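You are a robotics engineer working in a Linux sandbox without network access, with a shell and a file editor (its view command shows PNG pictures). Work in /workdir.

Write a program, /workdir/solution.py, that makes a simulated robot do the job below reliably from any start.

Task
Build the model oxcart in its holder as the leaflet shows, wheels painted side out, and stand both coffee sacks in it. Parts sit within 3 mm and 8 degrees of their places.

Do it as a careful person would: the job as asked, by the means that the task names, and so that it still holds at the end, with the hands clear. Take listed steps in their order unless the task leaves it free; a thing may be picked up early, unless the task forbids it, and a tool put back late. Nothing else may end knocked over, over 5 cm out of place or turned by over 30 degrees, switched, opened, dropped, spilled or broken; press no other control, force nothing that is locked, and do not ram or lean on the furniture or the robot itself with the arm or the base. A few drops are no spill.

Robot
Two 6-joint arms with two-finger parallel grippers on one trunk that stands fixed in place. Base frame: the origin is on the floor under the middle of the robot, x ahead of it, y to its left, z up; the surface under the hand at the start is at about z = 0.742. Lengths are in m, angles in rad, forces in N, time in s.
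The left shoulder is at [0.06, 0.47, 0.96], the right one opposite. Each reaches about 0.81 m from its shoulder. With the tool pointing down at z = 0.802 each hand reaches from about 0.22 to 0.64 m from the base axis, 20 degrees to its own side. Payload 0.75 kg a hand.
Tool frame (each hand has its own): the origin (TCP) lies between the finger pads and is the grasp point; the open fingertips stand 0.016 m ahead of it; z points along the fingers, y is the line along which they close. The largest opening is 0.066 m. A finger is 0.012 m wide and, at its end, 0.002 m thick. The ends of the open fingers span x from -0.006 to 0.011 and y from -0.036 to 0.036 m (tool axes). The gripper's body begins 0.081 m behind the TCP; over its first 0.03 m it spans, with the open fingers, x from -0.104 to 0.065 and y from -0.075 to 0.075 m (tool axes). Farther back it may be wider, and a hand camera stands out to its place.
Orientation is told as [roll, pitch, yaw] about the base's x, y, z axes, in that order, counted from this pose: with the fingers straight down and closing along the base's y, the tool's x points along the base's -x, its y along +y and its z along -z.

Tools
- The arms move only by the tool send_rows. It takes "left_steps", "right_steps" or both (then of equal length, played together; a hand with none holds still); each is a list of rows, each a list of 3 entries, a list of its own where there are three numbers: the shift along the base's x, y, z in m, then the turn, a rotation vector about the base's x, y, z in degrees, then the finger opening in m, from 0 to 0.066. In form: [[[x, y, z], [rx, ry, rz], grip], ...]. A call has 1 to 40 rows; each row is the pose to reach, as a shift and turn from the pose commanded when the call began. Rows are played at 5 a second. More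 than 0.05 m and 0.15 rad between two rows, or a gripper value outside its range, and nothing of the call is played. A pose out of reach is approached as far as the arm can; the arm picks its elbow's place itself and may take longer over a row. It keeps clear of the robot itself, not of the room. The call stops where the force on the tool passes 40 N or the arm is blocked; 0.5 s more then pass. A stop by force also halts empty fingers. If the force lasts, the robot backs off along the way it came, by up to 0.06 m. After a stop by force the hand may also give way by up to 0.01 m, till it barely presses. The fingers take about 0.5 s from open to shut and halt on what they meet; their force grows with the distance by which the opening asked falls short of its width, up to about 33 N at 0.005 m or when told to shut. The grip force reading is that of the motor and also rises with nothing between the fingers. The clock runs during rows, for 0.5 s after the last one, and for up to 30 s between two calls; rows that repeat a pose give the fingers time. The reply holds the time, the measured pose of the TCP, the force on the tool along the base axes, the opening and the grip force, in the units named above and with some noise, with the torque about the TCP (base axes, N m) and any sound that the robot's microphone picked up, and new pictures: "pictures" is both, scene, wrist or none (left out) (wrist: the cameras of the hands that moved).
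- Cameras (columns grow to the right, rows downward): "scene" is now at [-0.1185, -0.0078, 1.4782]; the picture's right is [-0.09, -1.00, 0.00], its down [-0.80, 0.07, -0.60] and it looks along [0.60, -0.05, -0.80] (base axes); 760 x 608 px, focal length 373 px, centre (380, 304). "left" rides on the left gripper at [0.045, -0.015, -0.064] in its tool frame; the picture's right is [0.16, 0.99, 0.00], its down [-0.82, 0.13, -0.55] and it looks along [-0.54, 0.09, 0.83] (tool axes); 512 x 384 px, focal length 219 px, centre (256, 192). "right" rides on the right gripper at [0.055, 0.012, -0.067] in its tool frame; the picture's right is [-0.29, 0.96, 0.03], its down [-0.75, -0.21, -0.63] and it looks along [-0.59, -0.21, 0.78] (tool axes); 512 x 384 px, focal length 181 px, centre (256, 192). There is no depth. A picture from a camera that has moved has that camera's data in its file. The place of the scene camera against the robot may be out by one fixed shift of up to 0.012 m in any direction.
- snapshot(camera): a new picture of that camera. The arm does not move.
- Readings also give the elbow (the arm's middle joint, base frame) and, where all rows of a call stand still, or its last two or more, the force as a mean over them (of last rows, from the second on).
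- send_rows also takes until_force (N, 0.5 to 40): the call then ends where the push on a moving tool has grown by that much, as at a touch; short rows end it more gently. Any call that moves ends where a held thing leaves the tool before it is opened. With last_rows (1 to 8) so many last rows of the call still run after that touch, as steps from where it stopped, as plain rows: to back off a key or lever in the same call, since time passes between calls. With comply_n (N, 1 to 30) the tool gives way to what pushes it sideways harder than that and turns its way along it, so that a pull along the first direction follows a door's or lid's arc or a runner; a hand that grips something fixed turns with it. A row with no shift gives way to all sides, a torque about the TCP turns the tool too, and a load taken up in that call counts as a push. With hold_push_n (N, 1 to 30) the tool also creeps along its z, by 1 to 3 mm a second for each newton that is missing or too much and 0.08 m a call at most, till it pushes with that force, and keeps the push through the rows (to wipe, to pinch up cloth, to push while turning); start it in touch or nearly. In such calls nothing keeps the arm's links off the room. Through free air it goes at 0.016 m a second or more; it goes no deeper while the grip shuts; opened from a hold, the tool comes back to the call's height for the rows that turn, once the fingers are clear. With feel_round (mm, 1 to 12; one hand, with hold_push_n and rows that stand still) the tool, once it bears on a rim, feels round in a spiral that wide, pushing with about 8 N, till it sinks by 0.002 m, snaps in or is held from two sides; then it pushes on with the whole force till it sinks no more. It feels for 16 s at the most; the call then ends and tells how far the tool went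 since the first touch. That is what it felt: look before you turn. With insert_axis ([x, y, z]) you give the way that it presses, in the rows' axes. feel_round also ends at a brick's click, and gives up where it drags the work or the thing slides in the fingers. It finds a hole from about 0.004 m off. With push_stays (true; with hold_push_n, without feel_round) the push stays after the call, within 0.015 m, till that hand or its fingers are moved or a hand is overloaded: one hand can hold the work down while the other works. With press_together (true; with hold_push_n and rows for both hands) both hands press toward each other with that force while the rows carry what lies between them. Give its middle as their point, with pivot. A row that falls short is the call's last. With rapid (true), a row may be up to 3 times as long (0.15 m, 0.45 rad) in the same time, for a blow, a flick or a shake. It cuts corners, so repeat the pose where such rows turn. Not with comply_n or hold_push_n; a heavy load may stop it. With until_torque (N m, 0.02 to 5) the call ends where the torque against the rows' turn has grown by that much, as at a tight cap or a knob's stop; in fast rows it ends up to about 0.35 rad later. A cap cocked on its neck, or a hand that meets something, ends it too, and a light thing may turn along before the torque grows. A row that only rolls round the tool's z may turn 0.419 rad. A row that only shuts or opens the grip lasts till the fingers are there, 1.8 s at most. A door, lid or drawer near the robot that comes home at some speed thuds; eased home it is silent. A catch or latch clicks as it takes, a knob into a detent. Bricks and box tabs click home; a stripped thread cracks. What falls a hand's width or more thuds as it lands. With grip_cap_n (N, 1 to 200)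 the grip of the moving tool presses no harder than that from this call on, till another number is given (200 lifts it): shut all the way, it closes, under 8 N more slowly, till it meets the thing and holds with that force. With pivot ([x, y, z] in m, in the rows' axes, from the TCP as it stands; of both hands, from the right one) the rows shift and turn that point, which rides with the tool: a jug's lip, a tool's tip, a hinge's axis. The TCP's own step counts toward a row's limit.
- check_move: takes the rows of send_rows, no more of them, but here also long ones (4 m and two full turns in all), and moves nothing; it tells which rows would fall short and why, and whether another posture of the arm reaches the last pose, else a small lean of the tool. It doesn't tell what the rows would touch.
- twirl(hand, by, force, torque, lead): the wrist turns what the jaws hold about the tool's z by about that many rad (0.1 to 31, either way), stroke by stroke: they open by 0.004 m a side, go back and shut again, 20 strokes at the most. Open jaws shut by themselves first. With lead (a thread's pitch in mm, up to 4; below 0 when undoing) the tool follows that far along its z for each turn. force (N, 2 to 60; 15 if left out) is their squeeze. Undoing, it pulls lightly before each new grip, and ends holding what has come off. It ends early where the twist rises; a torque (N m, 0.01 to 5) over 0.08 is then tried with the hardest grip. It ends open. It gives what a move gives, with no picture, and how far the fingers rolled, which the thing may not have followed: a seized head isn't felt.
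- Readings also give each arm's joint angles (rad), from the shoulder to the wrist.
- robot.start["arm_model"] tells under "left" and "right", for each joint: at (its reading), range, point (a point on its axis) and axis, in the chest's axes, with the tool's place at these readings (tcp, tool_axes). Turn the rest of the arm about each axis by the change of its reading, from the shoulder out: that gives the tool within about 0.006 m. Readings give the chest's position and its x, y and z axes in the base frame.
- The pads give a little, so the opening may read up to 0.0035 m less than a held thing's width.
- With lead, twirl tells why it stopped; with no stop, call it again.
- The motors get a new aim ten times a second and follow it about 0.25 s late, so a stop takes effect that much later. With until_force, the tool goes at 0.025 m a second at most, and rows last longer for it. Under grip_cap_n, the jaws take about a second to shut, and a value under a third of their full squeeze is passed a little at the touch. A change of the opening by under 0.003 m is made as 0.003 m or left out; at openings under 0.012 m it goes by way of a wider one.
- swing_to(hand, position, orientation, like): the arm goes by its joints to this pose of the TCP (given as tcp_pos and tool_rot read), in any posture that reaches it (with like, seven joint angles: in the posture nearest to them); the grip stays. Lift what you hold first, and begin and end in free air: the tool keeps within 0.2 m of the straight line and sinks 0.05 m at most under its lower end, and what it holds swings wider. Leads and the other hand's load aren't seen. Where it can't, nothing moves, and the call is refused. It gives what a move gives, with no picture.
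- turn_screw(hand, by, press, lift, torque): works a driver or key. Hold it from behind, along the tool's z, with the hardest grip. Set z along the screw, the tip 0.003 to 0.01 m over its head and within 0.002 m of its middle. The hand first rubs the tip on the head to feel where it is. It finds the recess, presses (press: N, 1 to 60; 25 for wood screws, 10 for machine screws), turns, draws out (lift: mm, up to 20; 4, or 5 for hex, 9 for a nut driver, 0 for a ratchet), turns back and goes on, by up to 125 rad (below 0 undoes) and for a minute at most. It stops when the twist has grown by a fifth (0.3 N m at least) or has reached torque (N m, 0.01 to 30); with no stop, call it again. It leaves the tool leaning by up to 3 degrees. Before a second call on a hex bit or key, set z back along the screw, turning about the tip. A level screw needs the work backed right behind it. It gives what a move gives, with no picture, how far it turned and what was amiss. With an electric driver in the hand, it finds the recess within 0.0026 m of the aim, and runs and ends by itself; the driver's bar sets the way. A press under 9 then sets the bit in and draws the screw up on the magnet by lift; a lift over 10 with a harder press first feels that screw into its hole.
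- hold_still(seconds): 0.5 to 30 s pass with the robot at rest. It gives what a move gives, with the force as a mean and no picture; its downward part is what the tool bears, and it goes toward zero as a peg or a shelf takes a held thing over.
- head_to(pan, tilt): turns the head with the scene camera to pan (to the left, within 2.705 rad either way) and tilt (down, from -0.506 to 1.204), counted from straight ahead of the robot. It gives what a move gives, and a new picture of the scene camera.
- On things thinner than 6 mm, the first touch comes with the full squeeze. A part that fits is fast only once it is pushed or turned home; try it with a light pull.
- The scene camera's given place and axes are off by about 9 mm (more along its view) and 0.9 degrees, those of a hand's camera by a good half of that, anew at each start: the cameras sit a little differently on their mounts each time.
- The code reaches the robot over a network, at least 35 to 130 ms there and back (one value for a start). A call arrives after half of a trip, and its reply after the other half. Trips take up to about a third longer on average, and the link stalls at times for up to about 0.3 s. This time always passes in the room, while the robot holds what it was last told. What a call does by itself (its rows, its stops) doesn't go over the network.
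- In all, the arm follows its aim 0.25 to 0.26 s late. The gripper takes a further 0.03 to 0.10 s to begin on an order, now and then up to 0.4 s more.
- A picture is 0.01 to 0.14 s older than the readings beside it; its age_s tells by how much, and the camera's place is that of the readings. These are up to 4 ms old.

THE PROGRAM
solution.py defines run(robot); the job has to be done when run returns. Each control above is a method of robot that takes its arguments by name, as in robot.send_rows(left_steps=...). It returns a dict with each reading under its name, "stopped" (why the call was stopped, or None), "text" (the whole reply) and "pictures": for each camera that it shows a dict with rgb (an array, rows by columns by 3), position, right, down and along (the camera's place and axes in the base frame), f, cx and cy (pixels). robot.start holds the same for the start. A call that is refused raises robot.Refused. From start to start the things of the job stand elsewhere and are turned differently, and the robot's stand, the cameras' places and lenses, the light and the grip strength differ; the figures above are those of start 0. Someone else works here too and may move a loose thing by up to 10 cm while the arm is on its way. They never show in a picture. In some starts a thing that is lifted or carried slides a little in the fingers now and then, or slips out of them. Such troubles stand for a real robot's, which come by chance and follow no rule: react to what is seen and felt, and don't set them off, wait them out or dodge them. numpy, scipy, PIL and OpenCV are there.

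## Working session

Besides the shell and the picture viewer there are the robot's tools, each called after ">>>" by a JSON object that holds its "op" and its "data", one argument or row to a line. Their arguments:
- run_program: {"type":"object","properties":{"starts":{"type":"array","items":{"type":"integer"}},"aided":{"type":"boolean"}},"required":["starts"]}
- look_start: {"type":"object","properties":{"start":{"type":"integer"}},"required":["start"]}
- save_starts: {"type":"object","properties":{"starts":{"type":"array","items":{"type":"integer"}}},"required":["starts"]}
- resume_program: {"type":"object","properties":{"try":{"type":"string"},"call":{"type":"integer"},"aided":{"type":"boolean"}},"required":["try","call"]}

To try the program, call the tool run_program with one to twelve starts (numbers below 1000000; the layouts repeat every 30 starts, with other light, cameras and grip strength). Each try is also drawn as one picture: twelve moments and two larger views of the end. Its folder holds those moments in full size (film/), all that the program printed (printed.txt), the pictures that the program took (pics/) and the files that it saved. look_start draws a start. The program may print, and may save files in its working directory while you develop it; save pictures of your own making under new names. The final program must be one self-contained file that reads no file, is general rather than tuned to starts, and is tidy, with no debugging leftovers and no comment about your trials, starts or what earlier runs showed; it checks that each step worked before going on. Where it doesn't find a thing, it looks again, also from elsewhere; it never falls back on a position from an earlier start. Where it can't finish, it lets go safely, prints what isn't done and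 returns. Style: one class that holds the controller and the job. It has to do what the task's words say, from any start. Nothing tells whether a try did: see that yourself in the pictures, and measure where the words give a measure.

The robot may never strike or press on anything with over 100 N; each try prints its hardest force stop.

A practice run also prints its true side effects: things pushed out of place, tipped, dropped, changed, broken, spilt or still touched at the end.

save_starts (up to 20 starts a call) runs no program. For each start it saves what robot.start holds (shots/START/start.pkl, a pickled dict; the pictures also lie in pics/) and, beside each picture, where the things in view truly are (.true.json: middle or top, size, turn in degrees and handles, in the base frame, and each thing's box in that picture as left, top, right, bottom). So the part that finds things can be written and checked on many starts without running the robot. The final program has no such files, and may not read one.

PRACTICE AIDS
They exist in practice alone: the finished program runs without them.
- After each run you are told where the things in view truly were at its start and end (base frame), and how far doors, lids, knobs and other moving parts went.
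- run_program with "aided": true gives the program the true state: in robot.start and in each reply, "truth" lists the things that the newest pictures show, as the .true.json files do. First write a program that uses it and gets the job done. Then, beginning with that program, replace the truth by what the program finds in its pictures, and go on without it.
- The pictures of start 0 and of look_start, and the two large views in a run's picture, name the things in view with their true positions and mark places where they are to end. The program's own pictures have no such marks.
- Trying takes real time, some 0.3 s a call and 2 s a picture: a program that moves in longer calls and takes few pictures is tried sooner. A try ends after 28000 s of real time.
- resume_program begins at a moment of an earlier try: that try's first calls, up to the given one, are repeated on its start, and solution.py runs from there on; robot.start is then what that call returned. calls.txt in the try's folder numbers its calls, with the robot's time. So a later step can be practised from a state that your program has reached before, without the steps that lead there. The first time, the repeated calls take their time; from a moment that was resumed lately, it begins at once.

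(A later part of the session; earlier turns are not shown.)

```bash
cd /workdir && cat src/70_plan.py
```

```text
    # ------------------------------------------------------------ planning

    def goal_frame(self, target, height=0.0):
        return self.cart.pose @ pose(target.rotation, (target.place + height * target.way) * self.mm)

    def ghosts(self):
        """The room that the parts still to come will take up, the wheels' way on included."""
        return [(SHAPES[target.kind], scaled(self.goal_frame(target, height), self.tuning[SCALE]))
                for target in LEAFLET if not self.part_at(target)
                for height in (range(0, 70, 13) if target.kind == "wheel" else [0])]

    def part_at(self, target):
        return next((body for body in self.bodies if body.home is target), None)

    @staticmethod
    def symmetries(kind):
        return np.array([pose(rz(2 * np.pi * k / SYMMETRY[kind])) for k in range(SYMMETRY[kind])])

    def grips(self, body):
        """The tool's poses on the body; the last one is the present grip if it is held."""
        points, tools, widths, costs = GRIPS[body.kind]
        tools, widths = tools.copy(), widths * self.mm
        tools[:, :3, 3] += points * self.mm
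        if body.holder:
            tools, widths, costs = np.r_[tools, [inverse(body.pose)]], np.r_[widths, body.holder.width], np.r_[costs, 0]
        return Record(tools=tools, widths=widths, costs=costs, slop=1.5 * (np.arange(len(tools)) >= len(points)))

    def options(self, body, grips, frames, costs=0.0, shifts=np.zeros((1, 3)), shift_costs=0.0, care=1.0):
        """Every way in which an arm reaches the body at these poses, each pose moved by each shift."""
        turned = np.array(frames)[:, None] @ self.symmetries(body.kind)
        tools = turned[:, :, None] @ grips.tools
        up, height = tools[..., 2, :3], (tools[..., 2, 3] - self.table) / MM
        palm = height + (up @ SHAPES["palm"].corners.T).min(axis=-1)
        up = np.where([0, 1, 0], -np.abs(up), up)
        tips = height + (up @ SHAPES["finger"].corners.T).min(axis=-1) + up[..., 1] * (grips.widths / MM / 2 + 4)
        floor = min(apply(self.solid(body, frames[0])[1], body.shape.corners)[:, 2].min() - self.table, 0) / MM
        frame, variant, grip = np.nonzero((palm > floor + 4 - grips.slop) & (tips > floor - 3 * grips.slop))
        cost = (costs + np.zeros(len(frames)))[frame] + grips.costs[grip] + 0.1 * np.maximum(12 - palm[frame, variant, grip], 0)
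        tools = np.repeat(tools[frame, variant, grip][:, None], len(shifts), axis=1)
        tools[..., :3, 3] += shifts
        cost = cost[:, None] + shift_costs + care * np.array([strain(joints_for(side, tools)) for side in SIDES])
        side, row, moved = np.nonzero(np.isfinite(cost))
        return Record(side=side, grip=grip[row], frame=frame[row], tool=tools[row, moved], cost=cost[side, row, moved],
                      station=frame[row] * len(shifts) + moved, stations=len(frames) * len(shifts), steps={})

    def free_spots(self, body):
        """Spots of the table on which the body is out of the way, the best first, and a cost for how tight each is."""
        spots = np.array(list(itertools.product(np.arange(0.2, 0.56, 0.025), np.arange(-0.5, 0.51, 0.025), [0])))
        spots = spots[(spots[:, :2] @ self.tabletop[:, :2].T + self.tabletop[:, 2] < -body.shape.radius * MM).all(axis=1)]
        space = np.min([distance_to(shape, apply(np.linalg.inv(matrix), spots + (self.table + height) * UP))
                        for shape, matrix in self.scenery(body) + self.ghosts() for height in (0.005, 0.07)], axis=0)
        costs = (np.maximum(50 + body.shape.radius - space, 0) + self.rng.uniform(0, 20, len(spots))) / 25 + np.abs(spots[:, 1])
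        order = np.array([index for index in np.argsort(costs) if space[index] > 10 + np.median(body.shape.half)], int)
        cells = (spots[order, :2] + MM) // np.where(np.abs(spots[order, 1:2]) < 0.15, 0.05, 0.1) @ [1, 100]
        order = order[np.sort(np.unique(cells + 0.5 * (np.abs(spots[order, 1]) < 0.15), return_index=True)[1])]
        return spots[order], costs[order] - costs.min(initial=9)

    def rest_options(self, body, grips):
        """The ways to lay the body down on a free spot of the table."""
        lies = [(rz(angle * DEG) @ rotation, 3 * number) for number, (rotation, period) in
                enumerate(LIES[body.kind][:2 if body.kind == "collar" else 1]) for angle in range(0, period, 20)]
        dislike = 8 * (body.kind in ("post", "side board", "end board"))
        return self.options(body, grips, [self.resting(body.shape, rotation, self.table * UP) for rotation, _ in lies],
                            np.array([cost + dislike for _, cost in lies]), *self.free_spots(body))

    def hand_room(self, side, tool, gap, obstacles):
        """The room in mm round the fingers and round the rest of the arm."""
        joints = joints_for(side, tool)
        if not np.isfinite(joints).all():
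            return -99, -99
        solids = arm_solids(side, joints, gap)
        return clearance(solids[:2], obstacles, 4), self.room(solids[2:4], obstacles, 12)

    def way_out(self, side, tool, gap, obstacles, ways, slop, load=None, hindrances=()):
        """The first of the ways (lists of shifts) that is clear for hand and load, and a cost for how tight it is."""
        for shifts in ways:
            cost, joints = 0.0, joints_for(side, np.array([tool, shift(shifts[-1]) @ tool]))
            stops = np.vstack([np.linspace(a, b, 2 + int(norm(b - a) / 0.012))
                               for a, b in zip([0.003 * unit(shifts[0]), *shifts], shifts)])
            for stop in stops if np.abs(joints[1] - joints[0]).max() < 0.8 else ():
                fingers, palm = self.hand_room(side, shift(stop) @ tool, gap, obstacles)
                if fingers < 1 - slop or palm < 4 - slop or (
                        load and clearance([(load[0], shift(stop) @ load[1])], hindrances, 3) < 1):
                    break
                cost = max(cost, 0.7 * max(2.5 - fingers, 0) + 0.2 * (12 - palm))
            else:
                if np.abs(joints[1] - joints[0]).max() < 0.8:
                    return shifts, cost
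        return None, np.inf

    def station(self, body, grips, options, index, obstacles, target=None, taking=False):
        """Works out one option: how the hand comes and goes, both empty and loaded."""
        side, grip, tool = SIDES[options.side[index]], options.grip[index], options.tool[index]
        action = self.pick if taking else self.lay_down if not target else self.sweep if target.swept else self.fit_in
        step = Record(action=action, arm=self.arms[side], tool=tool, frame=tool @ inverse(grips.tools[grip]), cost=np.inf,
                      width=grips.widths[grip], target=target, drop=target.drops[options.frame[index]] if target and not taking else 0)
        solid, slop = self.solid(body, step.frame), grips.slop[grip]
        back, level = -tool[:3, 2], unit(-tool[:3, 2] * [1, 1, 0])
        ways = [[0.04 * back], [0.04 * UP], [0.04 * unit(back + level)], [0.018 * back, 0.018 * back + 0.04 * UP]]
        for slack, dislike in ((0.007, 0), (0.004, 1)) if taking else ((0.005, 0), (0.003, 0.5)):
            step.opening = min(step.width + 2 * slack, WIDE)
            fingers, palm = self.hand_room(side, tool, step.opening, obstacles + [solid])
            if fingers > -0.5 - slop and palm > 4 - slop:
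                step.empty, cost = self.way_out(side, tool, step.opening, obstacles + [solid], ways[:3 if taking else 4], slop)
                step.cost = cost + dislike
                if np.isfinite(cost):
                    break
        if np.isfinite(step.cost):
            ways = [[0.035 * UP], *([0.007 * UP, 0.01 * UP + 0.06 * rz(a) @ level] for a in (0, -0.8, 0.8))]
            hindrances = obstacles
            if target:
                way = self.cart.pose[:3, :3] @ target.way
                inside = max((self.goal_frame(target, target.depth) - step.frame)[:3, 3] @ way, 0)
                ways = [[(inside + 0.016) * way], [(inside + 0.003) * way, (inside + 0.005) * way + 0.025 * UP]]
                hindrances = self.scenery(body, self.cart, *target.swept, *(other for other in self.bodies if other.entered))
            elif body.stocked and taking:
                ways, hindrances = ways[:1], []
            step.loaded, cost = self.way_out(side, tool, step.width, obstacles, ways, slop, solid, hindrances)
            step.cost += cost / 2
        return step

    def meeting(self, body, grips, giver, given, variant, taken):
        """Works out where and how one hand passes the body to the other."""
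        sides = SIDES[giver], SIDES[1 - giver]
        tools = grips.tools[given], self.symmetries(body.kind)[variant] @ grips.tools[taken]
        gaps = np.minimum(grips.widths[[given, taken]] + [0.01, 0.014], WIDE)
        step = Record(action=self.hand_over, arm=self.arms[sides[1]], width=grips.widths[taken], opening=gaps[1], cost=np.inf)
        for backs in ((0, 0), (0, 0.012), (0.012, 0), (0, 0.035), (0.035, 0)):
            first, second = (fingers_at(tool @ shift(-back * Z), gap) + [(SHAPES["palm"], scaled(tool @ shift(-back * Z)))]
                             for tool, gap, back in zip(tools, gaps, backs))
            if clearance(first, second, 7) < 6 - grips.slop[given] or clearance(second, [self.solid(body, np.eye(4))], 3) < 2:
                return step
        frames = np.array([pose(turn(unit(self.rng.normal(size=3)) * self.rng.uniform(0, 1) ** 0.4 * np.pi)) for _ in range(800)] * 8)
        frames[:, :3, 3] = self.rng.uniform([0.2, -0.25, 0.08], [0.42, 0.25, 0.24], (len(frames), 3)) + self.table * UP
        joints = [joints_for(side, frames @ tool) for side, tool in zip(sides, tools)]
        over = apply(inverse(self.cart.pose), frames[:, :3, 3])
        cost = sum(strain(joints_for(side, frames @ tool @ shift(-back * Z)))
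                   for side, tool in zip(sides, tools) for back in (0, 0.04))
        cost += 8 * (frames[:, 2, 3] - self.table) + 0.7 * ((np.abs(over[:, 1]) < 0.08) & (over[:, 0] > -0.24))
        cost += 0.15 * sum(np.nan_to_num(np.abs(angles[:, 3])) for angles in joints)
        for index in np.argsort(cost)[:40]:
            if np.isfinite(cost[index]) and all(self.room(arm_solids(side, angles[index], WIDE)[:4], self.scenery(body), 26) > 25
                                                for side, angles in zip(sides, joints)):
                if self.room([self.solid(body, frames[index])], self.scenery(body), 26) > 25:
                    step.frame, step.tool, step.cost = frames[index], frames[index] @ tools[1], max(cost[index] - 3, 0) / 2
                    step.empty = [-0.04 * step.tool[:3, 2]]
                    break
        return step

    def choices(self, body, target):
        """All that may be done with the body on its way to the target."""
        grips = self.grips(body)
        lay = self.rest_options(body, grips)
        turned = self.symmetries(body.kind)[:, None] @ grips.tools
        facing = dot(grips.tools[:, None, None, :3, 2], turned[..., :3, 2])
        apart = norm((grips.tools[:, None, None] - turned) @ [*FINGER_TIPS, 1])
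        passing = np.where((facing < 0.35) & (apart > 0.02), 7 + 2 * np.maximum(facing + 0.4, 0) + grips.costs, np.inf)
        passing[..., grips.slop > 0] = np.inf
        take = Record(**{**vars(lay), "cost": self.taking_cost(lay) + np.where(grips.slop[lay.grip] > 0, np.inf, 6), "steps": {}})
        fit = self.options(body, grips, [self.goal_frame(target, drop) for drop in target.drops], np.array(target.drops) / 8, care=2.5)
        return Record(grips=grips, lay=lay, take=take, fit=fit, passing=np.array([passing, passing]), meetings={})

    @staticmethod
    def taking_cost(options):
        """A camera that hangs below the fingers sees little of what they are to take."""
        return options.cost + 1.5 * np.maximum(-options.tool[:, 2, 0], 0)

    @staticmethod
    def prospects(choices):
        """The cost still to come for each hand and grip, and for each place of rest, by the number of new grips."""
        lay, take, fit = choices.lay, choices.take, choices.fit
        holds, rests = [np.full((2, len(choices.grips.tools)), np.inf)], []
        np.minimum.at(holds[0], (fit.side, fit.grip), fit.cost)
        for _ in range(REGRIPS):
            rests.append(np.full(lay.stations, np.inf))
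            np.minimum.at(rests[-1], take.station, take.cost + holds[-1][take.side, take.grip])
            hold = np.minimum(holds[-1], (choices.passing + holds[-1][::-1, None, None]).min(axis=(2, 3)))
            np.minimum.at(hold.ravel(), lay.side * hold.shape[1] + lay.grip, lay.cost + rests[-1][lay.station])
            holds.append(hold)
        return holds, rests

    def plan(self, body, target, aside=False):
        """The cheapest clear chain of steps that takes the body to the target, by way of the table if aside."""
        choices = self.choices(body, target)
        grips, lay, take, fit = choices.grips, choices.lay, choices.take, choices.fit
        first = self.options(body, grips, [self.where(body)])
        first.cost = self.taking_cost(first)
        near, later = self.scenery(body), self.scenery(body) + self.ghosts()

        def choose(options, costs, *details):
            index = costs.argmin() if len(costs) else None
            if index is None or not np.isfinite(costs[index]):
                raise Trouble("no way to bring the " + body.kind)
            if index not in options.steps:
                options.steps[index] = self.station(body, grips, options, index, *details)
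                options.cost[index] += options.steps[index].cost
                surprises.append(options.steps[index].cost)
            chain.append(options.steps[index])
            return options.side[index], options.grip[index], options.station[index]

        for tries in range(1500):
            (holds, rests), chain, surprises = self.prospects(choices), [], [0.0]
            if aside:
                holds[-1][:] = np.inf
                np.minimum.at(holds[-1], (lay.side, lay.grip), lay.cost + rests[-1][lay.station])
            if body.holder:
                side, grip = SIDES.index(body.holder.side), len(grips.tools) - 1
            else:
                side, grip, _ = choose(first, first.cost + holds[-1][first.side, first.grip], near, body.entered, True)
            for left in range(REGRIPS - 1, -2, -1):
                if np.isinf(sum(surprises)):
                    break
                fitting = np.where((fit.side == side) & (fit.grip == grip), fit.cost, np.inf)
                forced = aside and left == REGRIPS - 1
                if left < 0 or not forced and holds[0][side, grip] <= holds[left + 1][side, grip]:
                    choose(fit, fitting, near, target)
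                    break
                laying = np.where((lay.side == side) & (lay.grip == grip), lay.cost + rests[left][lay.station], np.inf)
                passing = choices.passing[side, grip] + holds[left][1 - side]
                if forced or laying.min(initial=np.inf) <= passing.min():
                    spot = choose(lay, laying, near)[2]
                    side, grip, _ = choose(take, np.where(take.station == spot, take.cost + holds[left][take.side, take.grip],
                                                          np.inf), later if aside else near, None, True)
                else:
                    key = (side, grip, *np.unravel_index(passing.argmin(), passing.shape))
                    if key not in choices.meetings:
                        choices.meetings[key] = self.meeting(body, grips, *key)
                        choices.passing[key] += choices.meetings[key].cost
                        surprises.append(choices.meetings[key].cost)
                    chain.append(choices.meetings[key])
                    side, grip = 1 - side, key[3]
            if sum(surprises) <= 0.3 + 0.02 * tries:
                self.tries = tries  # DEV
                return chain
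        raise Trouble("no way to bring the " + body.kind)

    def rough_room(self, tools, gap, obstacles, far=15.0):
        """About how much room in mm the hand has at each of many poses."""
        hand = fingers_at(np.eye(4), gap) + [(SHAPES["palm"], scaled(np.eye(4)))]
        probes = np.vstack([apply(matrix, np.r_[shape.corners, shape.probes[::12]]) for shape, matrix in hand])
        points = probes @ tools[:, :3, :3].transpose(0, 2, 1) + tools[:, None, :3, 3]
        room = np.minimum((points[..., 2] - self.table) / MM, far)
        for shape, matrix in obstacles:
            local = apply(np.linalg.inv(matrix), points)
            near = (np.abs(local - shape.middle) < shape.half + far).all(axis=-1)
            room[near] = np.minimum(room[near], distance_to(shape, local[near]))
        return room[:, probes[:, 2] < 0].min(axis=1)

    def touches(self, tools, stroke, obstacles):
        """The arms and tool poses from which the shut hand can make a stroke, those with most room first."""
        found = []
        for side in SIDES:
            cost = sum(strain(joints_for(side, shift(way) @ tools)) / 2 for way in (0, stroke)) + 2 * np.maximum(-tools[:, 2, 0], 0)
            index = np.flatnonzero(np.isfinite(cost))[:800]
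            rooms = np.minimum(*(self.rough_room(shift(way) @ tools[index], 0, obstacles) for way in (0, stroke)))
            found += [(cost[k] - room, side, k) for k, room in zip(index, rooms) if room > 2]
        return [(self.arms[side], tools[k]) for _, side, k in sorted(found)[:12]]

    def plan_drag(self, body, strokes):
        """How the shut fingers can draw a body over the table by one of the strokes, the earlier the better."""
        group = [body] + self.carried(body)
        solid, obstacles, others = self.solid(body), self.scenery(body), self.scenery(*group)
        points = apply(solid[1], body.shape.core + np.outer((0, 50, -50) if body.kind == "yoke" else 0, X))
        points[:, 2] = apply(solid[1], body.shape.corners)[:, 2].min() + (0.011 if body.shape.radius > 40 else 0.003)
        hooked = body.kind == "collar" and abs(body.pose[2, 2]) > 0.9
        points[:, 2] += 0.002 * hooked
        angles = self.rng.uniform([-np.pi, 0.35 * hooked, -np.pi], [np.pi, 1, np.pi], (20000, 3))
        axes = np.array([pose(aim(heading, lean ** 0.6, roll)) for heading, lean, roll in angles]) @ shift(-FINGER_ENDS)
        for stroke, point in itertools.product(strokes, points):
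            if clearance([(body.shape, shift(u * stroke + 0.003 * UP) @ solid[1]) for u in np.linspace(0.2, 1, 5)], others, 1) < 0:
                continue
            behind = 0 if hooked else 0.207 - 0.2 * free_way([solid], point - 0.2 * unit(stroke), [point])[0]
            for arm, tool in self.touches(shift(point - behind * unit(stroke)) @ axes, stroke, others):
                for _ in range(0 if hooked else 20):
                    if clearance(fingers_at(tool, 0), [self.solid(other) for other in group], 4) < 3:
                        tool = shift(-0.003 * unit(stroke)) @ tool
                ways = [[0.008 * UP, 0.008 * UP + 0.03 * way] for way in (UP, -tool[:3, 2], unit(stroke))]
                empty = self.way_out(arm.side, tool, 0, obstacles, ways, 1.5)[0]
                if empty and self.way_out(arm.side, tool, 0, others, [[stroke, *(stroke + empty)]], 1.5)[0]:
                    return Record(action=self.drag, arm=arm, tool=tool, frame=body.pose, stroke=stroke, empty=empty, cost=0)
        raise Trouble("no way to reach the " + body.kind)

    def strokes_into_the_open(self, body):
        """Shifts that make a body easier to take, the best first: those that will do, and those that only help."""
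        strokes = np.array([rz(angle * DEG) @ [length, 0, 0] for length in (0.11, 0.07, 0.045, 0.025) for angle in range(0, 360, 20)])
        core, obstacles = apply(self.solid(body)[1], body.shape.core), self.scenery(body)
        axes = [pose(aim(heading * DEG, lean * DEG)) for heading in range(0, 360, 15) for lean in (5, 20, 30, 40, 50)]

        def openness(point):
            tools = shift(point) @ axes @ shift(-FINGER_TIPS)
            tools = tools[np.isfinite([joints_for(side, tools) for side in SIDES]).any(axis=(0, 2))]
            return np.exp(self.rough_room(tools, 0.03, obstacles, 10) / 4).sum()

        merits = np.array([openness(core + stroke) * self.rng.uniform(1, 1.3) for stroke in strokes])
        self.tried = merits, openness(core)  # DEV
        strokes, merits = strokes[np.argsort(-merits)], -np.sort(-merits)
        return strokes[merits > 2 * openness(core) + 60], strokes[merits > 1.3 * openness(core)]

    def plan_sweep(self, body, strokes):
        """How the yoke, held upright, can sweep a small body along one of the strokes where no finger gets to it."""
        yoke = next(other for other in self.bodies if other.kind == "yoke")
        small = [other for other in self.bodies if other.kind in ("pin", "collar") and other.known and not other.entered]
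        solid, obstacles = self.solid(body), self.scenery(yoke, *small)
        start = apply(solid[1], body.shape.core) * [1, 1, 0] + (self.table + 0.001) * UP
        for stroke, angle in itertools.product(strokes, (0, 180, 90, 270, 20, 160, 200, 340, 70, 110, 250, 290)):
            way = stroke + 0.015 * unit(stroke)
            frame = pose(rz(bearing(way) + angle * DEG) @ ry(QUARTER), start + stroke - 0.018 * unit(way)) @ shift(-YOKE_END * self.mm)
            movers = [mover for u in np.linspace(0, 1, 12)
                      for mover in (self.solid(yoke, shift(-1.1 * u * way) @ frame), (body.shape, shift((0.3 + 0.7 * u) * stroke) @ solid[1]))]
            if yoke.known and not yoke.entered and body.kind in ("pin", "collar") and clearance(movers, obstacles, 4) > 3:
                local, swept = inverse(self.cart.pose) @ frame, [other for other in small if clearance(movers, [self.solid(other)]) < 2]
                target = goal("yoke", local[:3, 3] / self.mm, local[:3, :3], (norm(way) - 0.016) / self.mm,
                              -unit(way) @ self.cart.pose[:3, :3], swept=swept)
                if np.isfinite(self.easiest_take(yoke, frame, target=target).cost):
                    return Record(action=self.rake, arm=None, yoke=yoke, target=target)
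        raise Trouble("no way to reach the " + body.kind)

    def plan_freeing(self, body):
        """How to get a body out into the open."""
        good, fair = self.strokes_into_the_open(body)
        for strokes, planner in itertools.product((good, fair[len(good):]), (self.plan_drag, self.plan_sweep)):
            with contextlib.suppress(Trouble):
                return planner(body, strokes)
        raise Trouble("no way to reach the " + body.kind)

    def hindrance(self, body, target):
        """The loose thing beside the target but for which the body could be brought there, if there is one."""
        way = [self.solid(body, self.goal_frame(target, height)) for height in (0, target.depth + 10)]
        loose = [other for other in self.bodies if other.kind in LIES and other.known
                 and other is not body and not (other.entered or other.stocked)]
        gaps = [clearance(way, [self.solid(other)], 60) for other in loose]
        for other in (loose[index] for index in np.argsort(gaps) if gaps[index] < 50):
            group = [other] + self.carried(other)
            for member in group:
                member.known = False
            try:
                self.plan(body, target)
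                return other
            except Trouble:
                continue
            finally:
                for member in group:
                    member.known = True
        return None

    def strokes_aside(self, stand):
        """Short shifts that take a stand away from the growing cart but leave it about where it stood."""
        if stand.origin is None:
            stand.origin = self.middle(stand)
        solids, ghosts = [self.solid(body) for body in [stand] + self.carried(stand)], self.ghosts()
        strokes = [rz(angle * DEG) @ [length, 0, 0] for length in (0.028, 0.016) for angle in range(0, 360, 15)]
        strokes = [stroke for stroke in strokes if norm(self.middle(stand) + stroke - stand.origin) < 0.045]
        gains = np.array([clearance([(shape, shift(stroke) @ matrix) for shape, matrix in solids], ghosts, 80) for stroke in strokes])
        return [strokes[index] for index in np.argsort(-gains) if gains[index] > clearance(solids, ghosts, 80) + 4]

    def easiest_take(self, body, frame, ghosts=(), target=None):
        """The best of the plainest ways to take the body at this pose."""
        grips, obstacles, best = self.grips(body), [*self.scenery(body), *ghosts], Record(cost=np.inf)
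        options = self.options(body, grips, [frame])
        costs = self.taking_cost(options)
        for index in np.argsort(costs)[:200 if target else 40]:
            if costs[index] < best.cost:
                step = self.station(body, grips, options, index, obstacles, target, True)
                step.cost += costs[index]
                best = step if step.cost < best.cost else best
        return best

    def choose_part(self, target):
        """The free part for the target that leaves the best ones for the like targets."""
        targets = [target] + [other for other in LEAFLET
                              if other.kind == target.kind and other is not target and not self.part_at(other)]
        bodies = [body for body in self.bodies if body.kind == target.kind and not body.home]
        costs = np.full((len(targets), len(bodies)), 60.0)
        for row, other in zip(costs, targets):
            choices = self.choices(bodies[0], other)
            hold = self.prospects(choices)[0][2]
            for number, body in enumerate(bodies):
                if body.known:
                    first = self.options(body, choices.grips, [self.where(body)])
                    row[number] = (self.taking_cost(first) + hold[first.side, first.grip]).min(initial=60)
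        costs[0] = 1.01 * costs[0] + [8 * body.setbacks - 99 * (bool(body.holder) or body.entered is target) for body in bodies]
        costs[0] += [20 * bool(body.stocked and np.isinf(self.easiest_take(body, body.pose).cost)) for body in bodies]
        return bodies[min(itertools.permutations(range(len(bodies))), key=lambda order: costs[:, order].trace())[0]]

    def will_be_shut_in(self, body):
        """Whether the growing cart would hit the body or make it hard to take."""
        ghosts = self.ghosts()
        return (clearance([self.solid(body)], ghosts) < 12
                or not self.easiest_take(body, body.pose, ghosts).cost < self.easiest_take(body, body.pose).cost + 1.5)
```

```bash
cd /workdir && cat src/75_act.py src/80_work.py
```

```text
    # ------------------------------------------------------------ handling parts

    @staticmethod
    def matched(kind, frame, reference):
        """The pose that looks like frame and is turned most like the reference."""
        between = frame[:3, :3].T @ reference[:3, :3]
        angle = np.arctan2(between[1, 0] - between[0, 1], between[0, 0] + between[1, 1])
        return frame @ pose(rz(angle if SYMMETRY[kind] > 4 else angle - wrap(angle, 2 * np.pi / SYMMETRY[kind])))

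    def offset(self, body, target):
        """How far in mm the body's leading end is before its place and beside its way, and its turn in degrees."""
        frame = self.where(body)
        wanted = self.matched(body.kind, self.goal_frame(target), frame)
        miss = (apply(frame, target.tip * self.mm) - apply(wanted, target.tip * self.mm)) @ self.cart.pose[:3, :3] / self.mm
        return miss @ target.way, norm(np.cross(miss, target.way)), norm(twist_between(wanted, frame)[3:]) / DEG

    def has_grip(self, arm):
        return max(arm.width - 0.007, 0.0006) < arm.gap < arm.width + 0.004

    def detach(self, arm):
        body = arm.held
        body.pose, body.holder, arm.held = self.where(body), None, None

    def withdraw(self, arm, shifts):
        tool = self.tool(arm)
        self.glide(arm, *(shift(way) @ tool for way in shifts), pace=0.008, free=False)

    def grasp(self, body, step):
        """Shuts the fingers on the body, looking at it on the way in."""
        arm, giver, views = step.arm, body.holder, []
        grip = inverse(step.frame) @ step.tool

        def wanted(share):
            return shift(share * step.empty[0]) @ self.matched(body.kind, self.where(body), step.frame) @ grip

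        if not giver:
            self.make_way(arm)
        self.set_grip(arm, step.opening)
        self.travel(arm, joints_for(arm.side, shift(step.empty[0]) @ step.tool))
        for share in (0.45, 0, 0):
            views += [self.snap(side) for side in (SIDES if giver else [arm.side])]
            if not self.look(body, views, HELD if giver else LYING):
                body.known = bool(giver)
                raise Trouble(f"the {body.kind} isn't where it was")
            if body.kind == "pin" and len(views) == 2 and not (giver or body.entered):
                frame = self.examine(body, views, LYING).frame
                if frame[:, 2] @ body.pose[:, 2] < 0:
                    body.pose = frame
                    raise Trouble("the pin lies the other way round")
            if body.stocked:
                body.pose = pose(rz(bearing(body.pose[:, 0])), apply(body.pose, 0.015 * Z)) @ shift(-0.015 * Z)
            if norm((self.tool(arm) - wanted(share)) @ [*FINGER_TIPS, 1]) > 1.3 * MM:
                self.reach(arm, wanted(share), 1.2 + 4 * share)
        arm.width = step.width
        self.set_grip(arm, 0)
        if not self.has_grip(arm):
            self.set_grip(arm, step.opening)
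            self.withdraw(arm, step.empty)
            raise Trouble(f"the fingers missed the {body.kind}")
        planned = inverse(wanted(0)) @ self.where(body)
        slip = twist_between(planned, inverse(self.tool(arm)) @ self.where(body)) * [1, 0, 1, 0, 1, 0]
        body.pose, body.holder, body.stocked, arm.held = nudged(planned, slip), arm, None, body

    def pick(self, body, step):
        """Takes the body from where it lies or from the other hand."""
        arm, giver, stand = step.arm, body.holder, body.stocked
        self.grasp(body, step)
        if giver:
            giver.held = None
            self.set_grip(giver, giver.width + 0.01)
            self.withdraw(giver, [-0.04 * self.tool(giver)[:3, 2]])
        elif stand:
            self.draw_out(body, stand, step)
        else:
            self.withdraw(arm, step.loaded)
            body.entered = body.home = None
        self.find_in_hand(body, [self.snap(side) for side in (SIDES if giver else [arm.side])])

    def has_risen(self, stand, arm, motion):
        """Whether the stand has made the arm's motion, too; in doubt the other hand looks as well."""
        resting, views, watcher = stand.pose, [self.snap(arm.side), self.snap("scene")], self.arms[OTHER[arm.side]]
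        for closely in (False, True):
            if closely:
                with contextlib.suppress(Trouble):
                    self.peer(watcher, self.middle(stand), 20, 60, 0.25, margin=40, subjects=[stand])
                    views.append(self.snap(watcher.side))
            scores = []
            for stand.pose in (motion @ resting, resting):
                scores.append(self.fit(views, [(stand, LET_GO)])[0].score)
            self.tried = scores  # DEV
            if abs(scores[0] - scores[1]) > 0.1:
                break
        return scores[0] > scores[1]

    def draw_out(self, body, stand, step):
        """Lifts a body from its stand; if that comes along, it is set down again and the body is worked loose."""
        arm, foot = step.arm, shift(self.where(body)[:3, 3])
        start = self.tool(arm)
        for sway in (3, 5, 0):
            self.glide(arm, shift(step.loaded[0]) @ start, pace=0.005, free=False)
            if not self.has_risen(stand, arm, self.tool(arm) @ inverse(start)):
                return
            self.glide(arm, start, *(shift(0.0008 * k * UP) @ foot @ pose(turn(rz(k * QUARTER) @ X * sway * DEG)) @ inverse(foot) @ start
                                     for k in range(20 * bool(sway))), pace=0.003, free=False)
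        self.let_go(step)
        body.stocked, body.known = stand, False
        raise Trouble(f"the {body.kind} sticks in the {stand.kind}")

    def find_in_hand(self, body, views, guides=()):
        """Finds how the body sits in the fingers, which may have squared it up or let it pivot."""
        first, results = body.pose, []
        swings = [np.zeros(3)] + [share * np.arccos(abs(axis[1])) * unit(np.cross(axis * axis[1], Y))
                                  for axis in first[:3, :3].T if 0.4 < abs(axis[1]) < 0.99 for share in (0.5, 1)]

        def merit(result):
            misfit = sum(abs(clearance([finger], [self.solid(body, result.frame)], 6))
                         for finger in fingers_at(np.eye(4), body.holder.gap + 0.001))
            result.misfit = misfit  # DEV
            return (result.backing - 1.5 / np.sqrt(result.count + 1) - 0.03 * max(misfit - 1.5, 0)
                    - 0.15 * abs(twist_between(first, result.frame)[4]))

        for pivots in ((0,), (-15, 15, -30, 30, -50, 50, -70, 70)):
            for pivot, swing in itertools.product(pivots, swings):
                body.pose = pose(ry(pivot * DEG) @ turn(swing), FINGER_TIPS) @ shift(-FINGER_TIPS) @ first
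                results += self.fit(views, [(body, JUST_TAKEN)])
            best = max(results, key=merit)
            if best.score > 0.8:
                break
        self.tried = results  # DEV
        body.pose = best.frame if best.score > 0.5 else first
        return self.look(body, views, HELD, guides)

    def study(self, body, point, scatter, avoid=(), beside=(), guides=()):
        """Finds how the body sits in the fingers with two more views by the other hand, which stays at the last."""
        watcher, views = self.arms[OTHER[body.holder.side]], []
        for turned in (-20, 45):
            self.peer(watcher, point, self.rng.normal(turned, scatter), 55, 0.14, avoid=avoid, margin=15,
                      subjects=[body, *beside, *guides])
            views.append(self.snap(watcher.side))
        if not self.find_in_hand(body, views + [self.snap(body.holder.side)], guides):
            raise Trouble(f"the {body.kind} doesn't show in the hand")

    def drag(self, body, step):
        """Draws a body over the table with the shut fingertips."""
        arm, views = step.arm, []
        self.make_way(arm)
        for turned in (-30, 30):
            self.peer(arm, self.middle(body), turned, 35, 0.18, subjects=[body, self.cart])
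            views.append(self.snap(arm.side))
        if not self.look(body, views, LYING):
            body.known = False
            raise Trouble(f"the {body.kind} isn't where it was")
        arm.width = 0.0
        self.set_grip(arm, 0)
        self.travel(arm, joints_for(arm.side, shift(step.empty[-1]) @ step.tool))
        self.look(body, views + [self.snap(arm.side)], LYING)
        tool = shift((body.pose - step.frame)[:3, 3]) @ step.tool
        self.reach(arm, shift(step.empty[0]) @ tool)
        self.glide(arm, tool, shift(step.stroke) @ tool, pace=0.003, free=False)
        for other in self.bodies:
            if other is body or other.stocked is body:
                other.pose = shift(step.stroke) @ other.pose
        self.withdraw(arm, step.empty)
        self.seek(body)

    def sweep(self, yoke, step):
        """Draws the held yoke's end over the table, and with it the bodies in its way."""
        arm, back = step.arm, unit(step.loaded[0])
        start = (step.target.depth * self.mm + 0.016) * back
        self.make_way(arm)
        self.travel(arm, joints_for(arm.side, shift(start + 0.025 * UP) @ step.tool, strict=False))
        if not self.look(yoke, [self.snap(arm.side)], HELD):
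            raise Trouble("the yoke doesn't show in the hand")
        tool = self.matched(yoke.kind, step.frame, self.where(yoke)) @ inverse(yoke.pose)
        self.reach(arm, shift(start + 0.012 * UP) @ tool)
        self.glide(arm, shift(start) @ tool, tool, pace=0.003, free=False)
        self.withdraw(arm, [0.008 * back, 0.008 * back + 0.03 * UP])
        for body in step.target.swept:
            body.pose = shift(-step.target.depth * self.mm * back) @ body.pose

    def hand_over(self, body, step):
        """Passes the body to the other hand, unless it turns out to sit otherwise than the plan assumed."""
        giver, assumed = body.holder, body.pose
        self.make_way(giver)
        self.travel(giver, joints_for(giver.side, step.frame @ inverse(body.pose), strict=False))
        self.study(body, self.middle(body), 8)
        if norm((inverse(assumed) - inverse(body.pose)) @ [*FINGER_TIPS, 1]) < 0.004 and \
                norm(twist_between(assumed, body.pose)[3:]) < 6 * DEG:
            self.pick(body, step)

    def let_go(self, step):
        self.relax(step.arm)
        self.detach(step.arm)
        self.set_grip(step.arm, step.opening)
        self.withdraw(step.arm, step.empty)

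    def lay_down(self, body, step):
        arm = step.arm
        self.make_way(arm)
        self.travel(arm, joints_for(arm.side, shift(step.loaded[-1]) @ step.tool))
        self.look(body, [self.snap(arm.side)], HELD)
        tool = self.matched(body.kind, step.frame, self.where(body)) @ inverse(body.pose)
        self.glide(arm, *(shift(way) @ tool for way in [*step.loaded[-2::-1], 0.007 * UP]))
        self.glide(arm, shift(-0.003 * UP) @ tool, pace=0.003, free=False)
        self.let_go(step)

    def guided(self, target, guides):
        """The shift and turn of the way into a place that follow from how its guides stand."""
        mouth = self.goal_frame(target, target.depth)
        nominal, actual = [mouth[:3, 3]], [mouth[:3, 3]]
        if guides:
            frames = [self.matched(guide.kind, self.goal_frame(guide.home), guide.pose) for guide in guides]
            tops = [guide.shape.solids[0][0][:, 2].max() * self.mm * Z for guide in guides]
            nominal = [apply(frame, top) for frame, top in zip(frames, tops)]
            actual = [apply(guide.pose, top) for guide, top in zip(guides, tops)]
        return np.r_[np.mean(actual, axis=0) - np.mean(nominal, axis=0),
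                     0, 0, wrap(bearing(actual[-1] - actual[0]) - bearing(nominal[-1] - nominal[0]))]

    def sag(self, target, views):
        """How far in mm the wheel shows the axle to have rocked down under a push from above."""
        wheels = [self.part_at(LEAFLET[number]) for number in target.locks if target.way[2] and LEAFLET[number].kind == "wheel"]
        return sum(apply(wheel.pose - self.fit(views, [(wheel, LET_GO)])[0].frame, 0.04 * Z)[2] for wheel in wheels) / MM

    def thread(self, body, step, hover):
        """Brings the held body from a height into its place, leg by leg, while the other hand's camera watches."""
        arm, target = step.arm, step.target
        guides = [self.part_at(LEAFLET[number]) for number in target.guides]

        def wanted(height, dither=np.zeros(3)):
            frame = self.matched(body.kind, self.goal_frame(target, height), step.tool @ body.pose)
            frame = frame @ pose(rz(dither[2] / (3 * body.shape.half[0])), dither * [MM, MM, 0])
            return nudged(frame, self.guided(target, guides) * np.clip(2.4 * height / target.depth - 1.2, 0, 1)) @ inverse(body.pose)

        def check():
            views = [self.snap(side) for side in SIDES]
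            if not self.look(body, views, HELD, guides):
                raise Trouble(f"the {body.kind} doesn't show in the hand")
            return self.sag(target, views)

        def progress(height):
            rocked = check() - level if self.offset(body, target)[0] < height + 4 else 0
            before, beside, _ = self.offset(body, target)
            return before + 2 * max(rocked - 1, 0), beside

        def advance():
            before, stalls = self.offset(body, target)[0], 0
            while before > step.drop + (2.2 if target.way[2] else 0.3) and stalls < 1 + (before < throat):
                leg = 6.5 + 3 * stalls + 0.15 * (target.depth - before)
                self.glide(arm, wanted(max(before - leg, step.drop - 1.5 - 3 * stalls)), pace=0.004, free=False)
                earlier, (before, beside, _) = before, self.offset(body, target)
                stalls += (earlier - before < 2) + 2 * (beside > 4.5)

        mouth = apply(self.goal_frame(target, min(target.depth + 1, hover)), target.tip * self.mm)
        avoid = [solid for way in (0, step.loaded[-1], step.empty[-1])
                 for solid in arm_solids(arm.side, joints_for(arm.side, shift(way) @ step.tool), step.opening)]
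        throat = target.depth - max(6, target.depth / 4.5)
        misses = jams = level = 0
        for attempt in range(12):
            if attempt % 4 == 0:
                self.study(body, mouth, 3 * attempt, avoid + [self.solid(body)], [self.cart], guides)
            if min(np.add(self.hand_room(arm.side, wanted(step.drop), arm.gap, self.scenery()), (3, 0))) < 0:
                raise Trouble(f"the {body.kind} has turned in the fingers")
            outside, entry = hover > target.depth, max(min(target.depth - 6, hover - 9), step.drop)
            self.glide(arm, wanted(hover), free=outside)
            sag = check()
            level = sag if outside or not attempt else level
            dither = self.rng.normal(size=3) * np.clip(0.25 * (misses - 1), 0, 1.1) * outside
            self.glide(arm, wanted(hover - 3, dither), wanted(entry, dither), pace=0.003, free=False)
            left, aside = progress(target.depth - 6)
            if left < target.depth - 2.5 and aside < max(target.leeway, 2.5):
                advance()
                left, aside = progress(step.drop)
                if left < step.drop + 3.5 and aside < target.leeway + 0.1 * attempt:
                    return
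            hover, jams = left + 5, jams + (step.drop + 3.5 < left < target.catch)
            if jams == 2:
                break
            if left > throat + 1:
                hover, misses = target.depth + 6, misses + 1
                self.glide(arm, wanted(target.depth + 3), shift(step.loaded[-1]) @ wanted(step.drop), free=False)
        raise Trouble(f"the {body.kind} doesn't go in")

    def seat(self, body, step, hover):
        """Threads the held body and lets it go; one that is well in is let go even if it hasn't come home."""
        try:
            self.thread(body, step, hover)
        except Trouble:
            before, beside, _ = self.offset(body, step.target)
            if before > step.target.catch or beside > 7:
                raise
            self.withdraw(step.arm, [0.001 * unit(step.loaded[0])])
        body.entered = step.target
        self.let_go(step)
        if not self.inspect(body, [self.snap(side) for side in SIDES]):
            raise Trouble(f"the {body.kind} isn't in its place")

    def fit_in(self, body, step):
        self.make_way(step.arm)
        self.travel(step.arm, joints_for(step.arm.side, shift(step.loaded[-1]) @ step.tool))
        body.pressed = False
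        self.seat(body, step, step.target.depth + 6)

    def press_home(self, body, step):
        """Grips a body that stands short of its place and pushes it on."""
        body.pressed = True
        self.grasp(body, step)
        self.seat(body, step, self.offset(body, step.target)[0] + 2)

    def inspect(self, body, views):
        """Checks that the body has come home in the place that it has entered; in doubt, again from all round."""
        target = body.entered
        heights = np.linspace(0, self.offset(body, target)[0], 1 + int(max(self.offset(body, target)[0], 0) / 4))
        for limit in (2.0, 2.6):
            body.pose = self.matched(body.kind, self.goal_frame(target), body.pose)
            views, results = self.best_views(views or self.views_of(self.middle(body), 0.15, [body, self.cart]), body), []
            for height in heights:
                body.pose = self.matched(body.kind, self.goal_frame(target, height), body.pose)
                results += self.fit(views, [(body, LET_GO)])
            body.pose = max(results, key=lambda result: result.backing + 0.05 * (result is results[0])).frame
            seen = self.look(body, views, LET_GO)
            before, beside, turned = self.offset(body, target)
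            body.home = target if seen and np.hypot(before, beside * min(2 / target.leeway, 1)) < limit and turned < 2.8 * limit else None
            if body.home:
                return True
            views = None
        body.known = seen
        return False

    def put_away(self, body):
        """Sets a held body down on a free spot as it happens to sit in the fingers."""
        arm, obstacles = body.holder, self.scenery()
        for spot, lean, heading in itertools.product(self.free_spots(body)[0], (0, 30), range(0, 360, 45)):
            tool = pose(aim(heading * DEG, lean * DEG), spot)
            lowest = min(apply(matrix, shape.corners)[:, 2].min()
                         for shape, matrix in fingers_at(tool, arm.gap + 0.01) + [self.solid(body, tool @ body.pose)])
            tool[2, 3] = self.table - lowest
            if self.way_out(arm.side, tool, arm.gap + 0.01, obstacles, [[0.05 * UP]], 0)[0]:
                self.make_way(arm)
                self.travel(arm, joints_for(arm.side, shift(0.05 * UP) @ tool))
                self.glide(arm, tool, pace=0.004, free=False)
                body.known = False
                return self.let_go(Record(arm=arm, opening=arm.gap + 0.01, empty=[0.05 * UP]))
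        raise Trouble(f"nowhere to put the {body.kind}")

    # ------------------------------------------------------------ the job

    def recover(self, trouble, step):
        """After a step has gone wrong: backs out of it and finds out what the hands still hold, and how."""
        for arm in self.arms.values():
            if arm.held:
                self.set_grip(arm, 0)
                if arm.gap < 0.001:
                    arm.held.known = False
                    self.detach(arm)
        if step and step.arm:
            arm, ways = step.arm, step.loaded if step.arm.held and hasattr(step, "loaded") else step.empty
            gone = (self.tool(arm) - step.tool)[:3, 3]
            if gone @ unit(ways[0]) < norm(ways[0]) and norm(gone) < 0.1:
                self.withdraw(arm, np.array(ways) - (gone @ unit(ways[0])) * unit(ways[0]))
        for arm in self.arms.values():
            if arm.held:
                arm.width = arm.gap + 0.001
                self.find_in_hand(arm.held, [self.snap(side) for side in SIDES])

    def lockers(self, body):
        """The parts that have been put on after the body and hold it fast."""
        return [other for other in self.bodies
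                if other.entered and any(LEAFLET[number] is body.entered for number in other.entered.locks)]

    def next_step(self, body, target, aside):
        """The next step toward the target, and the body that it handles."""
        if body.entered is target and not (body.holder or body.pressed):
            before, beside, turned = self.offset(body, target)
            step = self.easiest_take(body, self.matched(body.kind, self.goal_frame(target), body.pose), target=target)
            if beside < before < target.catch and turned < 10 and np.isfinite(step.cost):
                step.action = self.press_home
                return body, step
        for other in self.lockers(body):
            return other, self.plan(other, other.entered)[0]
        try:
            return body, self.plan(body, target, aside)[0]
        except Trouble:
            if body.holder:
                self.put_away(body)
                raise
            other = self.hindrance(body, target)
            if other and other.kind in SEATS:
                return other, self.plan_drag(other, self.strokes_aside(other))
            if other or not (body.entered or body.stocked):
                return other or body, self.plan_freeing(other or body)
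            raise

    def bring(self, body, target, aside=False):
        """Takes the body to its place, or only aside, one checked step at a time; stops at the third trouble."""
        troubles = 0
        for _ in range(16):
            step = None
            try:
                for arm in self.arms.values():
                    if arm.held and arm.held is not body:
                        self.put_away(arm.held)
                if not body.known:
                    self.seek(body)
                handled, step = self.next_step(body, target, aside)
                step.action(handled, step)
                if body.home or step.action == (self.lay_down if aside else self.sweep):
                    return True
            except (Trouble, self.robot.Refused) as trouble:
                with contextlib.suppress(Trouble, self.robot.Refused):
                    self.recover(trouble, step)
                troubles += 1
                if troubles == 3 or target.locks and step and step.action == self.fit_in:
                    break
        return False

    def set_aside(self, body):
        target = next(target for target in LEAFLET if target.kind == body.kind)
        if not self.bring(body, target, aside=True):
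            self.bring(body, target, aside=True)

    def rake(self, body, step):
        """Sweeps a body into the open with the yoke, and lays the yoke down again."""
        done = self.bring(step.yoke, step.target)
        if step.yoke.holder:
            self.set_aside(step.yoke)
        if not done:
            raise Trouble(f"the yoke doesn't get to the {body.kind}")
        for other in step.target.swept:
            other.known = False
        for other in step.target.swept:
            self.seek(other)

    def prepare(self):
        for arm in self.arms.values():
            self.park(arm)
        self.reset_aims()
        self.take_stock(self.calibrate())

    def clear_the_site(self):
        """Finds what is still missing, and moves the parts aside that the growing cart would shut in."""
        for body in self.bodies:
            if not body.known:
                with contextlib.suppress(Trouble):
                    self.seek(body)
        for body in self.bodies:
            if body.kind in ("pin", "collar", "yoke", "sack") and body.known and not body.home and self.will_be_shut_in(body):
                self.set_aside(body)

    def review(self, bodies):
        """Looks fitted bodies over; those that have come out, or stand off and aren't locked, are to be done again."""
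        places = np.array([self.middle(body) for body in bodies])
        views = self.views_of(places.mean(axis=0), 0.15 + norm(places.std(axis=0)), bodies if len(bodies) < 3 else ())
        for body in bodies:
            with contextlib.suppress(Trouble):
                self.inspect(body, views)
        for body in bodies:
            if body.known and not body.home and any(other.home or body.kind != "collar" for other in self.lockers(body)):
                print(f"A {body.kind} seems to stand a little off its place.")
                body.home = body.entered

    def undone(self):
        return [target for target in LEAFLET if not self.part_at(target)]

    def regroup(self, body, target):
        """After a part has not come home: makes sure of it and of the parts that it was to join."""
        body.setbacks += 1
        with contextlib.suppress(Trouble):
            if body.holder and body.setbacks % 3 == 0:
                self.put_away(body)
            if not body.holder:
                self.seek(body)
        with contextlib.suppress(Trouble):
            if target.locks:
                self.review([self.part_at(LEAFLET[number]) for number in target.locks])

    def build(self):
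        """Does the leaflet's steps in their order."""
        setbacks = []
        while self.undone() and len(setbacks) < 24:
            target = self.undone()[0]
            body = self.choose_part(target)
            if not self.bring(body, target):
                self.regroup(body, target)
            elif self.undone():
                continue
            else:
                self.review([self.part_at(other) for other in LEAFLET])
            setbacks.append(target)
            if sum(other is target for other in setbacks) == 8:
                break

    def finish(self):
        """Lets go of what is held, draws the hands clear and tells what isn't done."""
        for arm in self.arms.values():
            with contextlib.suppress(Trouble, self.robot.Refused):
                if arm.held:
                    self.put_away(arm.held)
        for arm in self.arms.values():
            with contextlib.suppress(Trouble, self.robot.Refused):
                self.make_way(arm)
        print("Not done: " + ", ".join(target.kind for target in self.undone()) if self.undone() else "The oxcart is built.")

    def work(self):
        try:
            self.prepare()
            self.clear_the_site()
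            self.build()
        except (Trouble, self.robot.Refused) as trouble:
            print(f"Stopped: {trouble}.")
        finally:
            self.finish()
```

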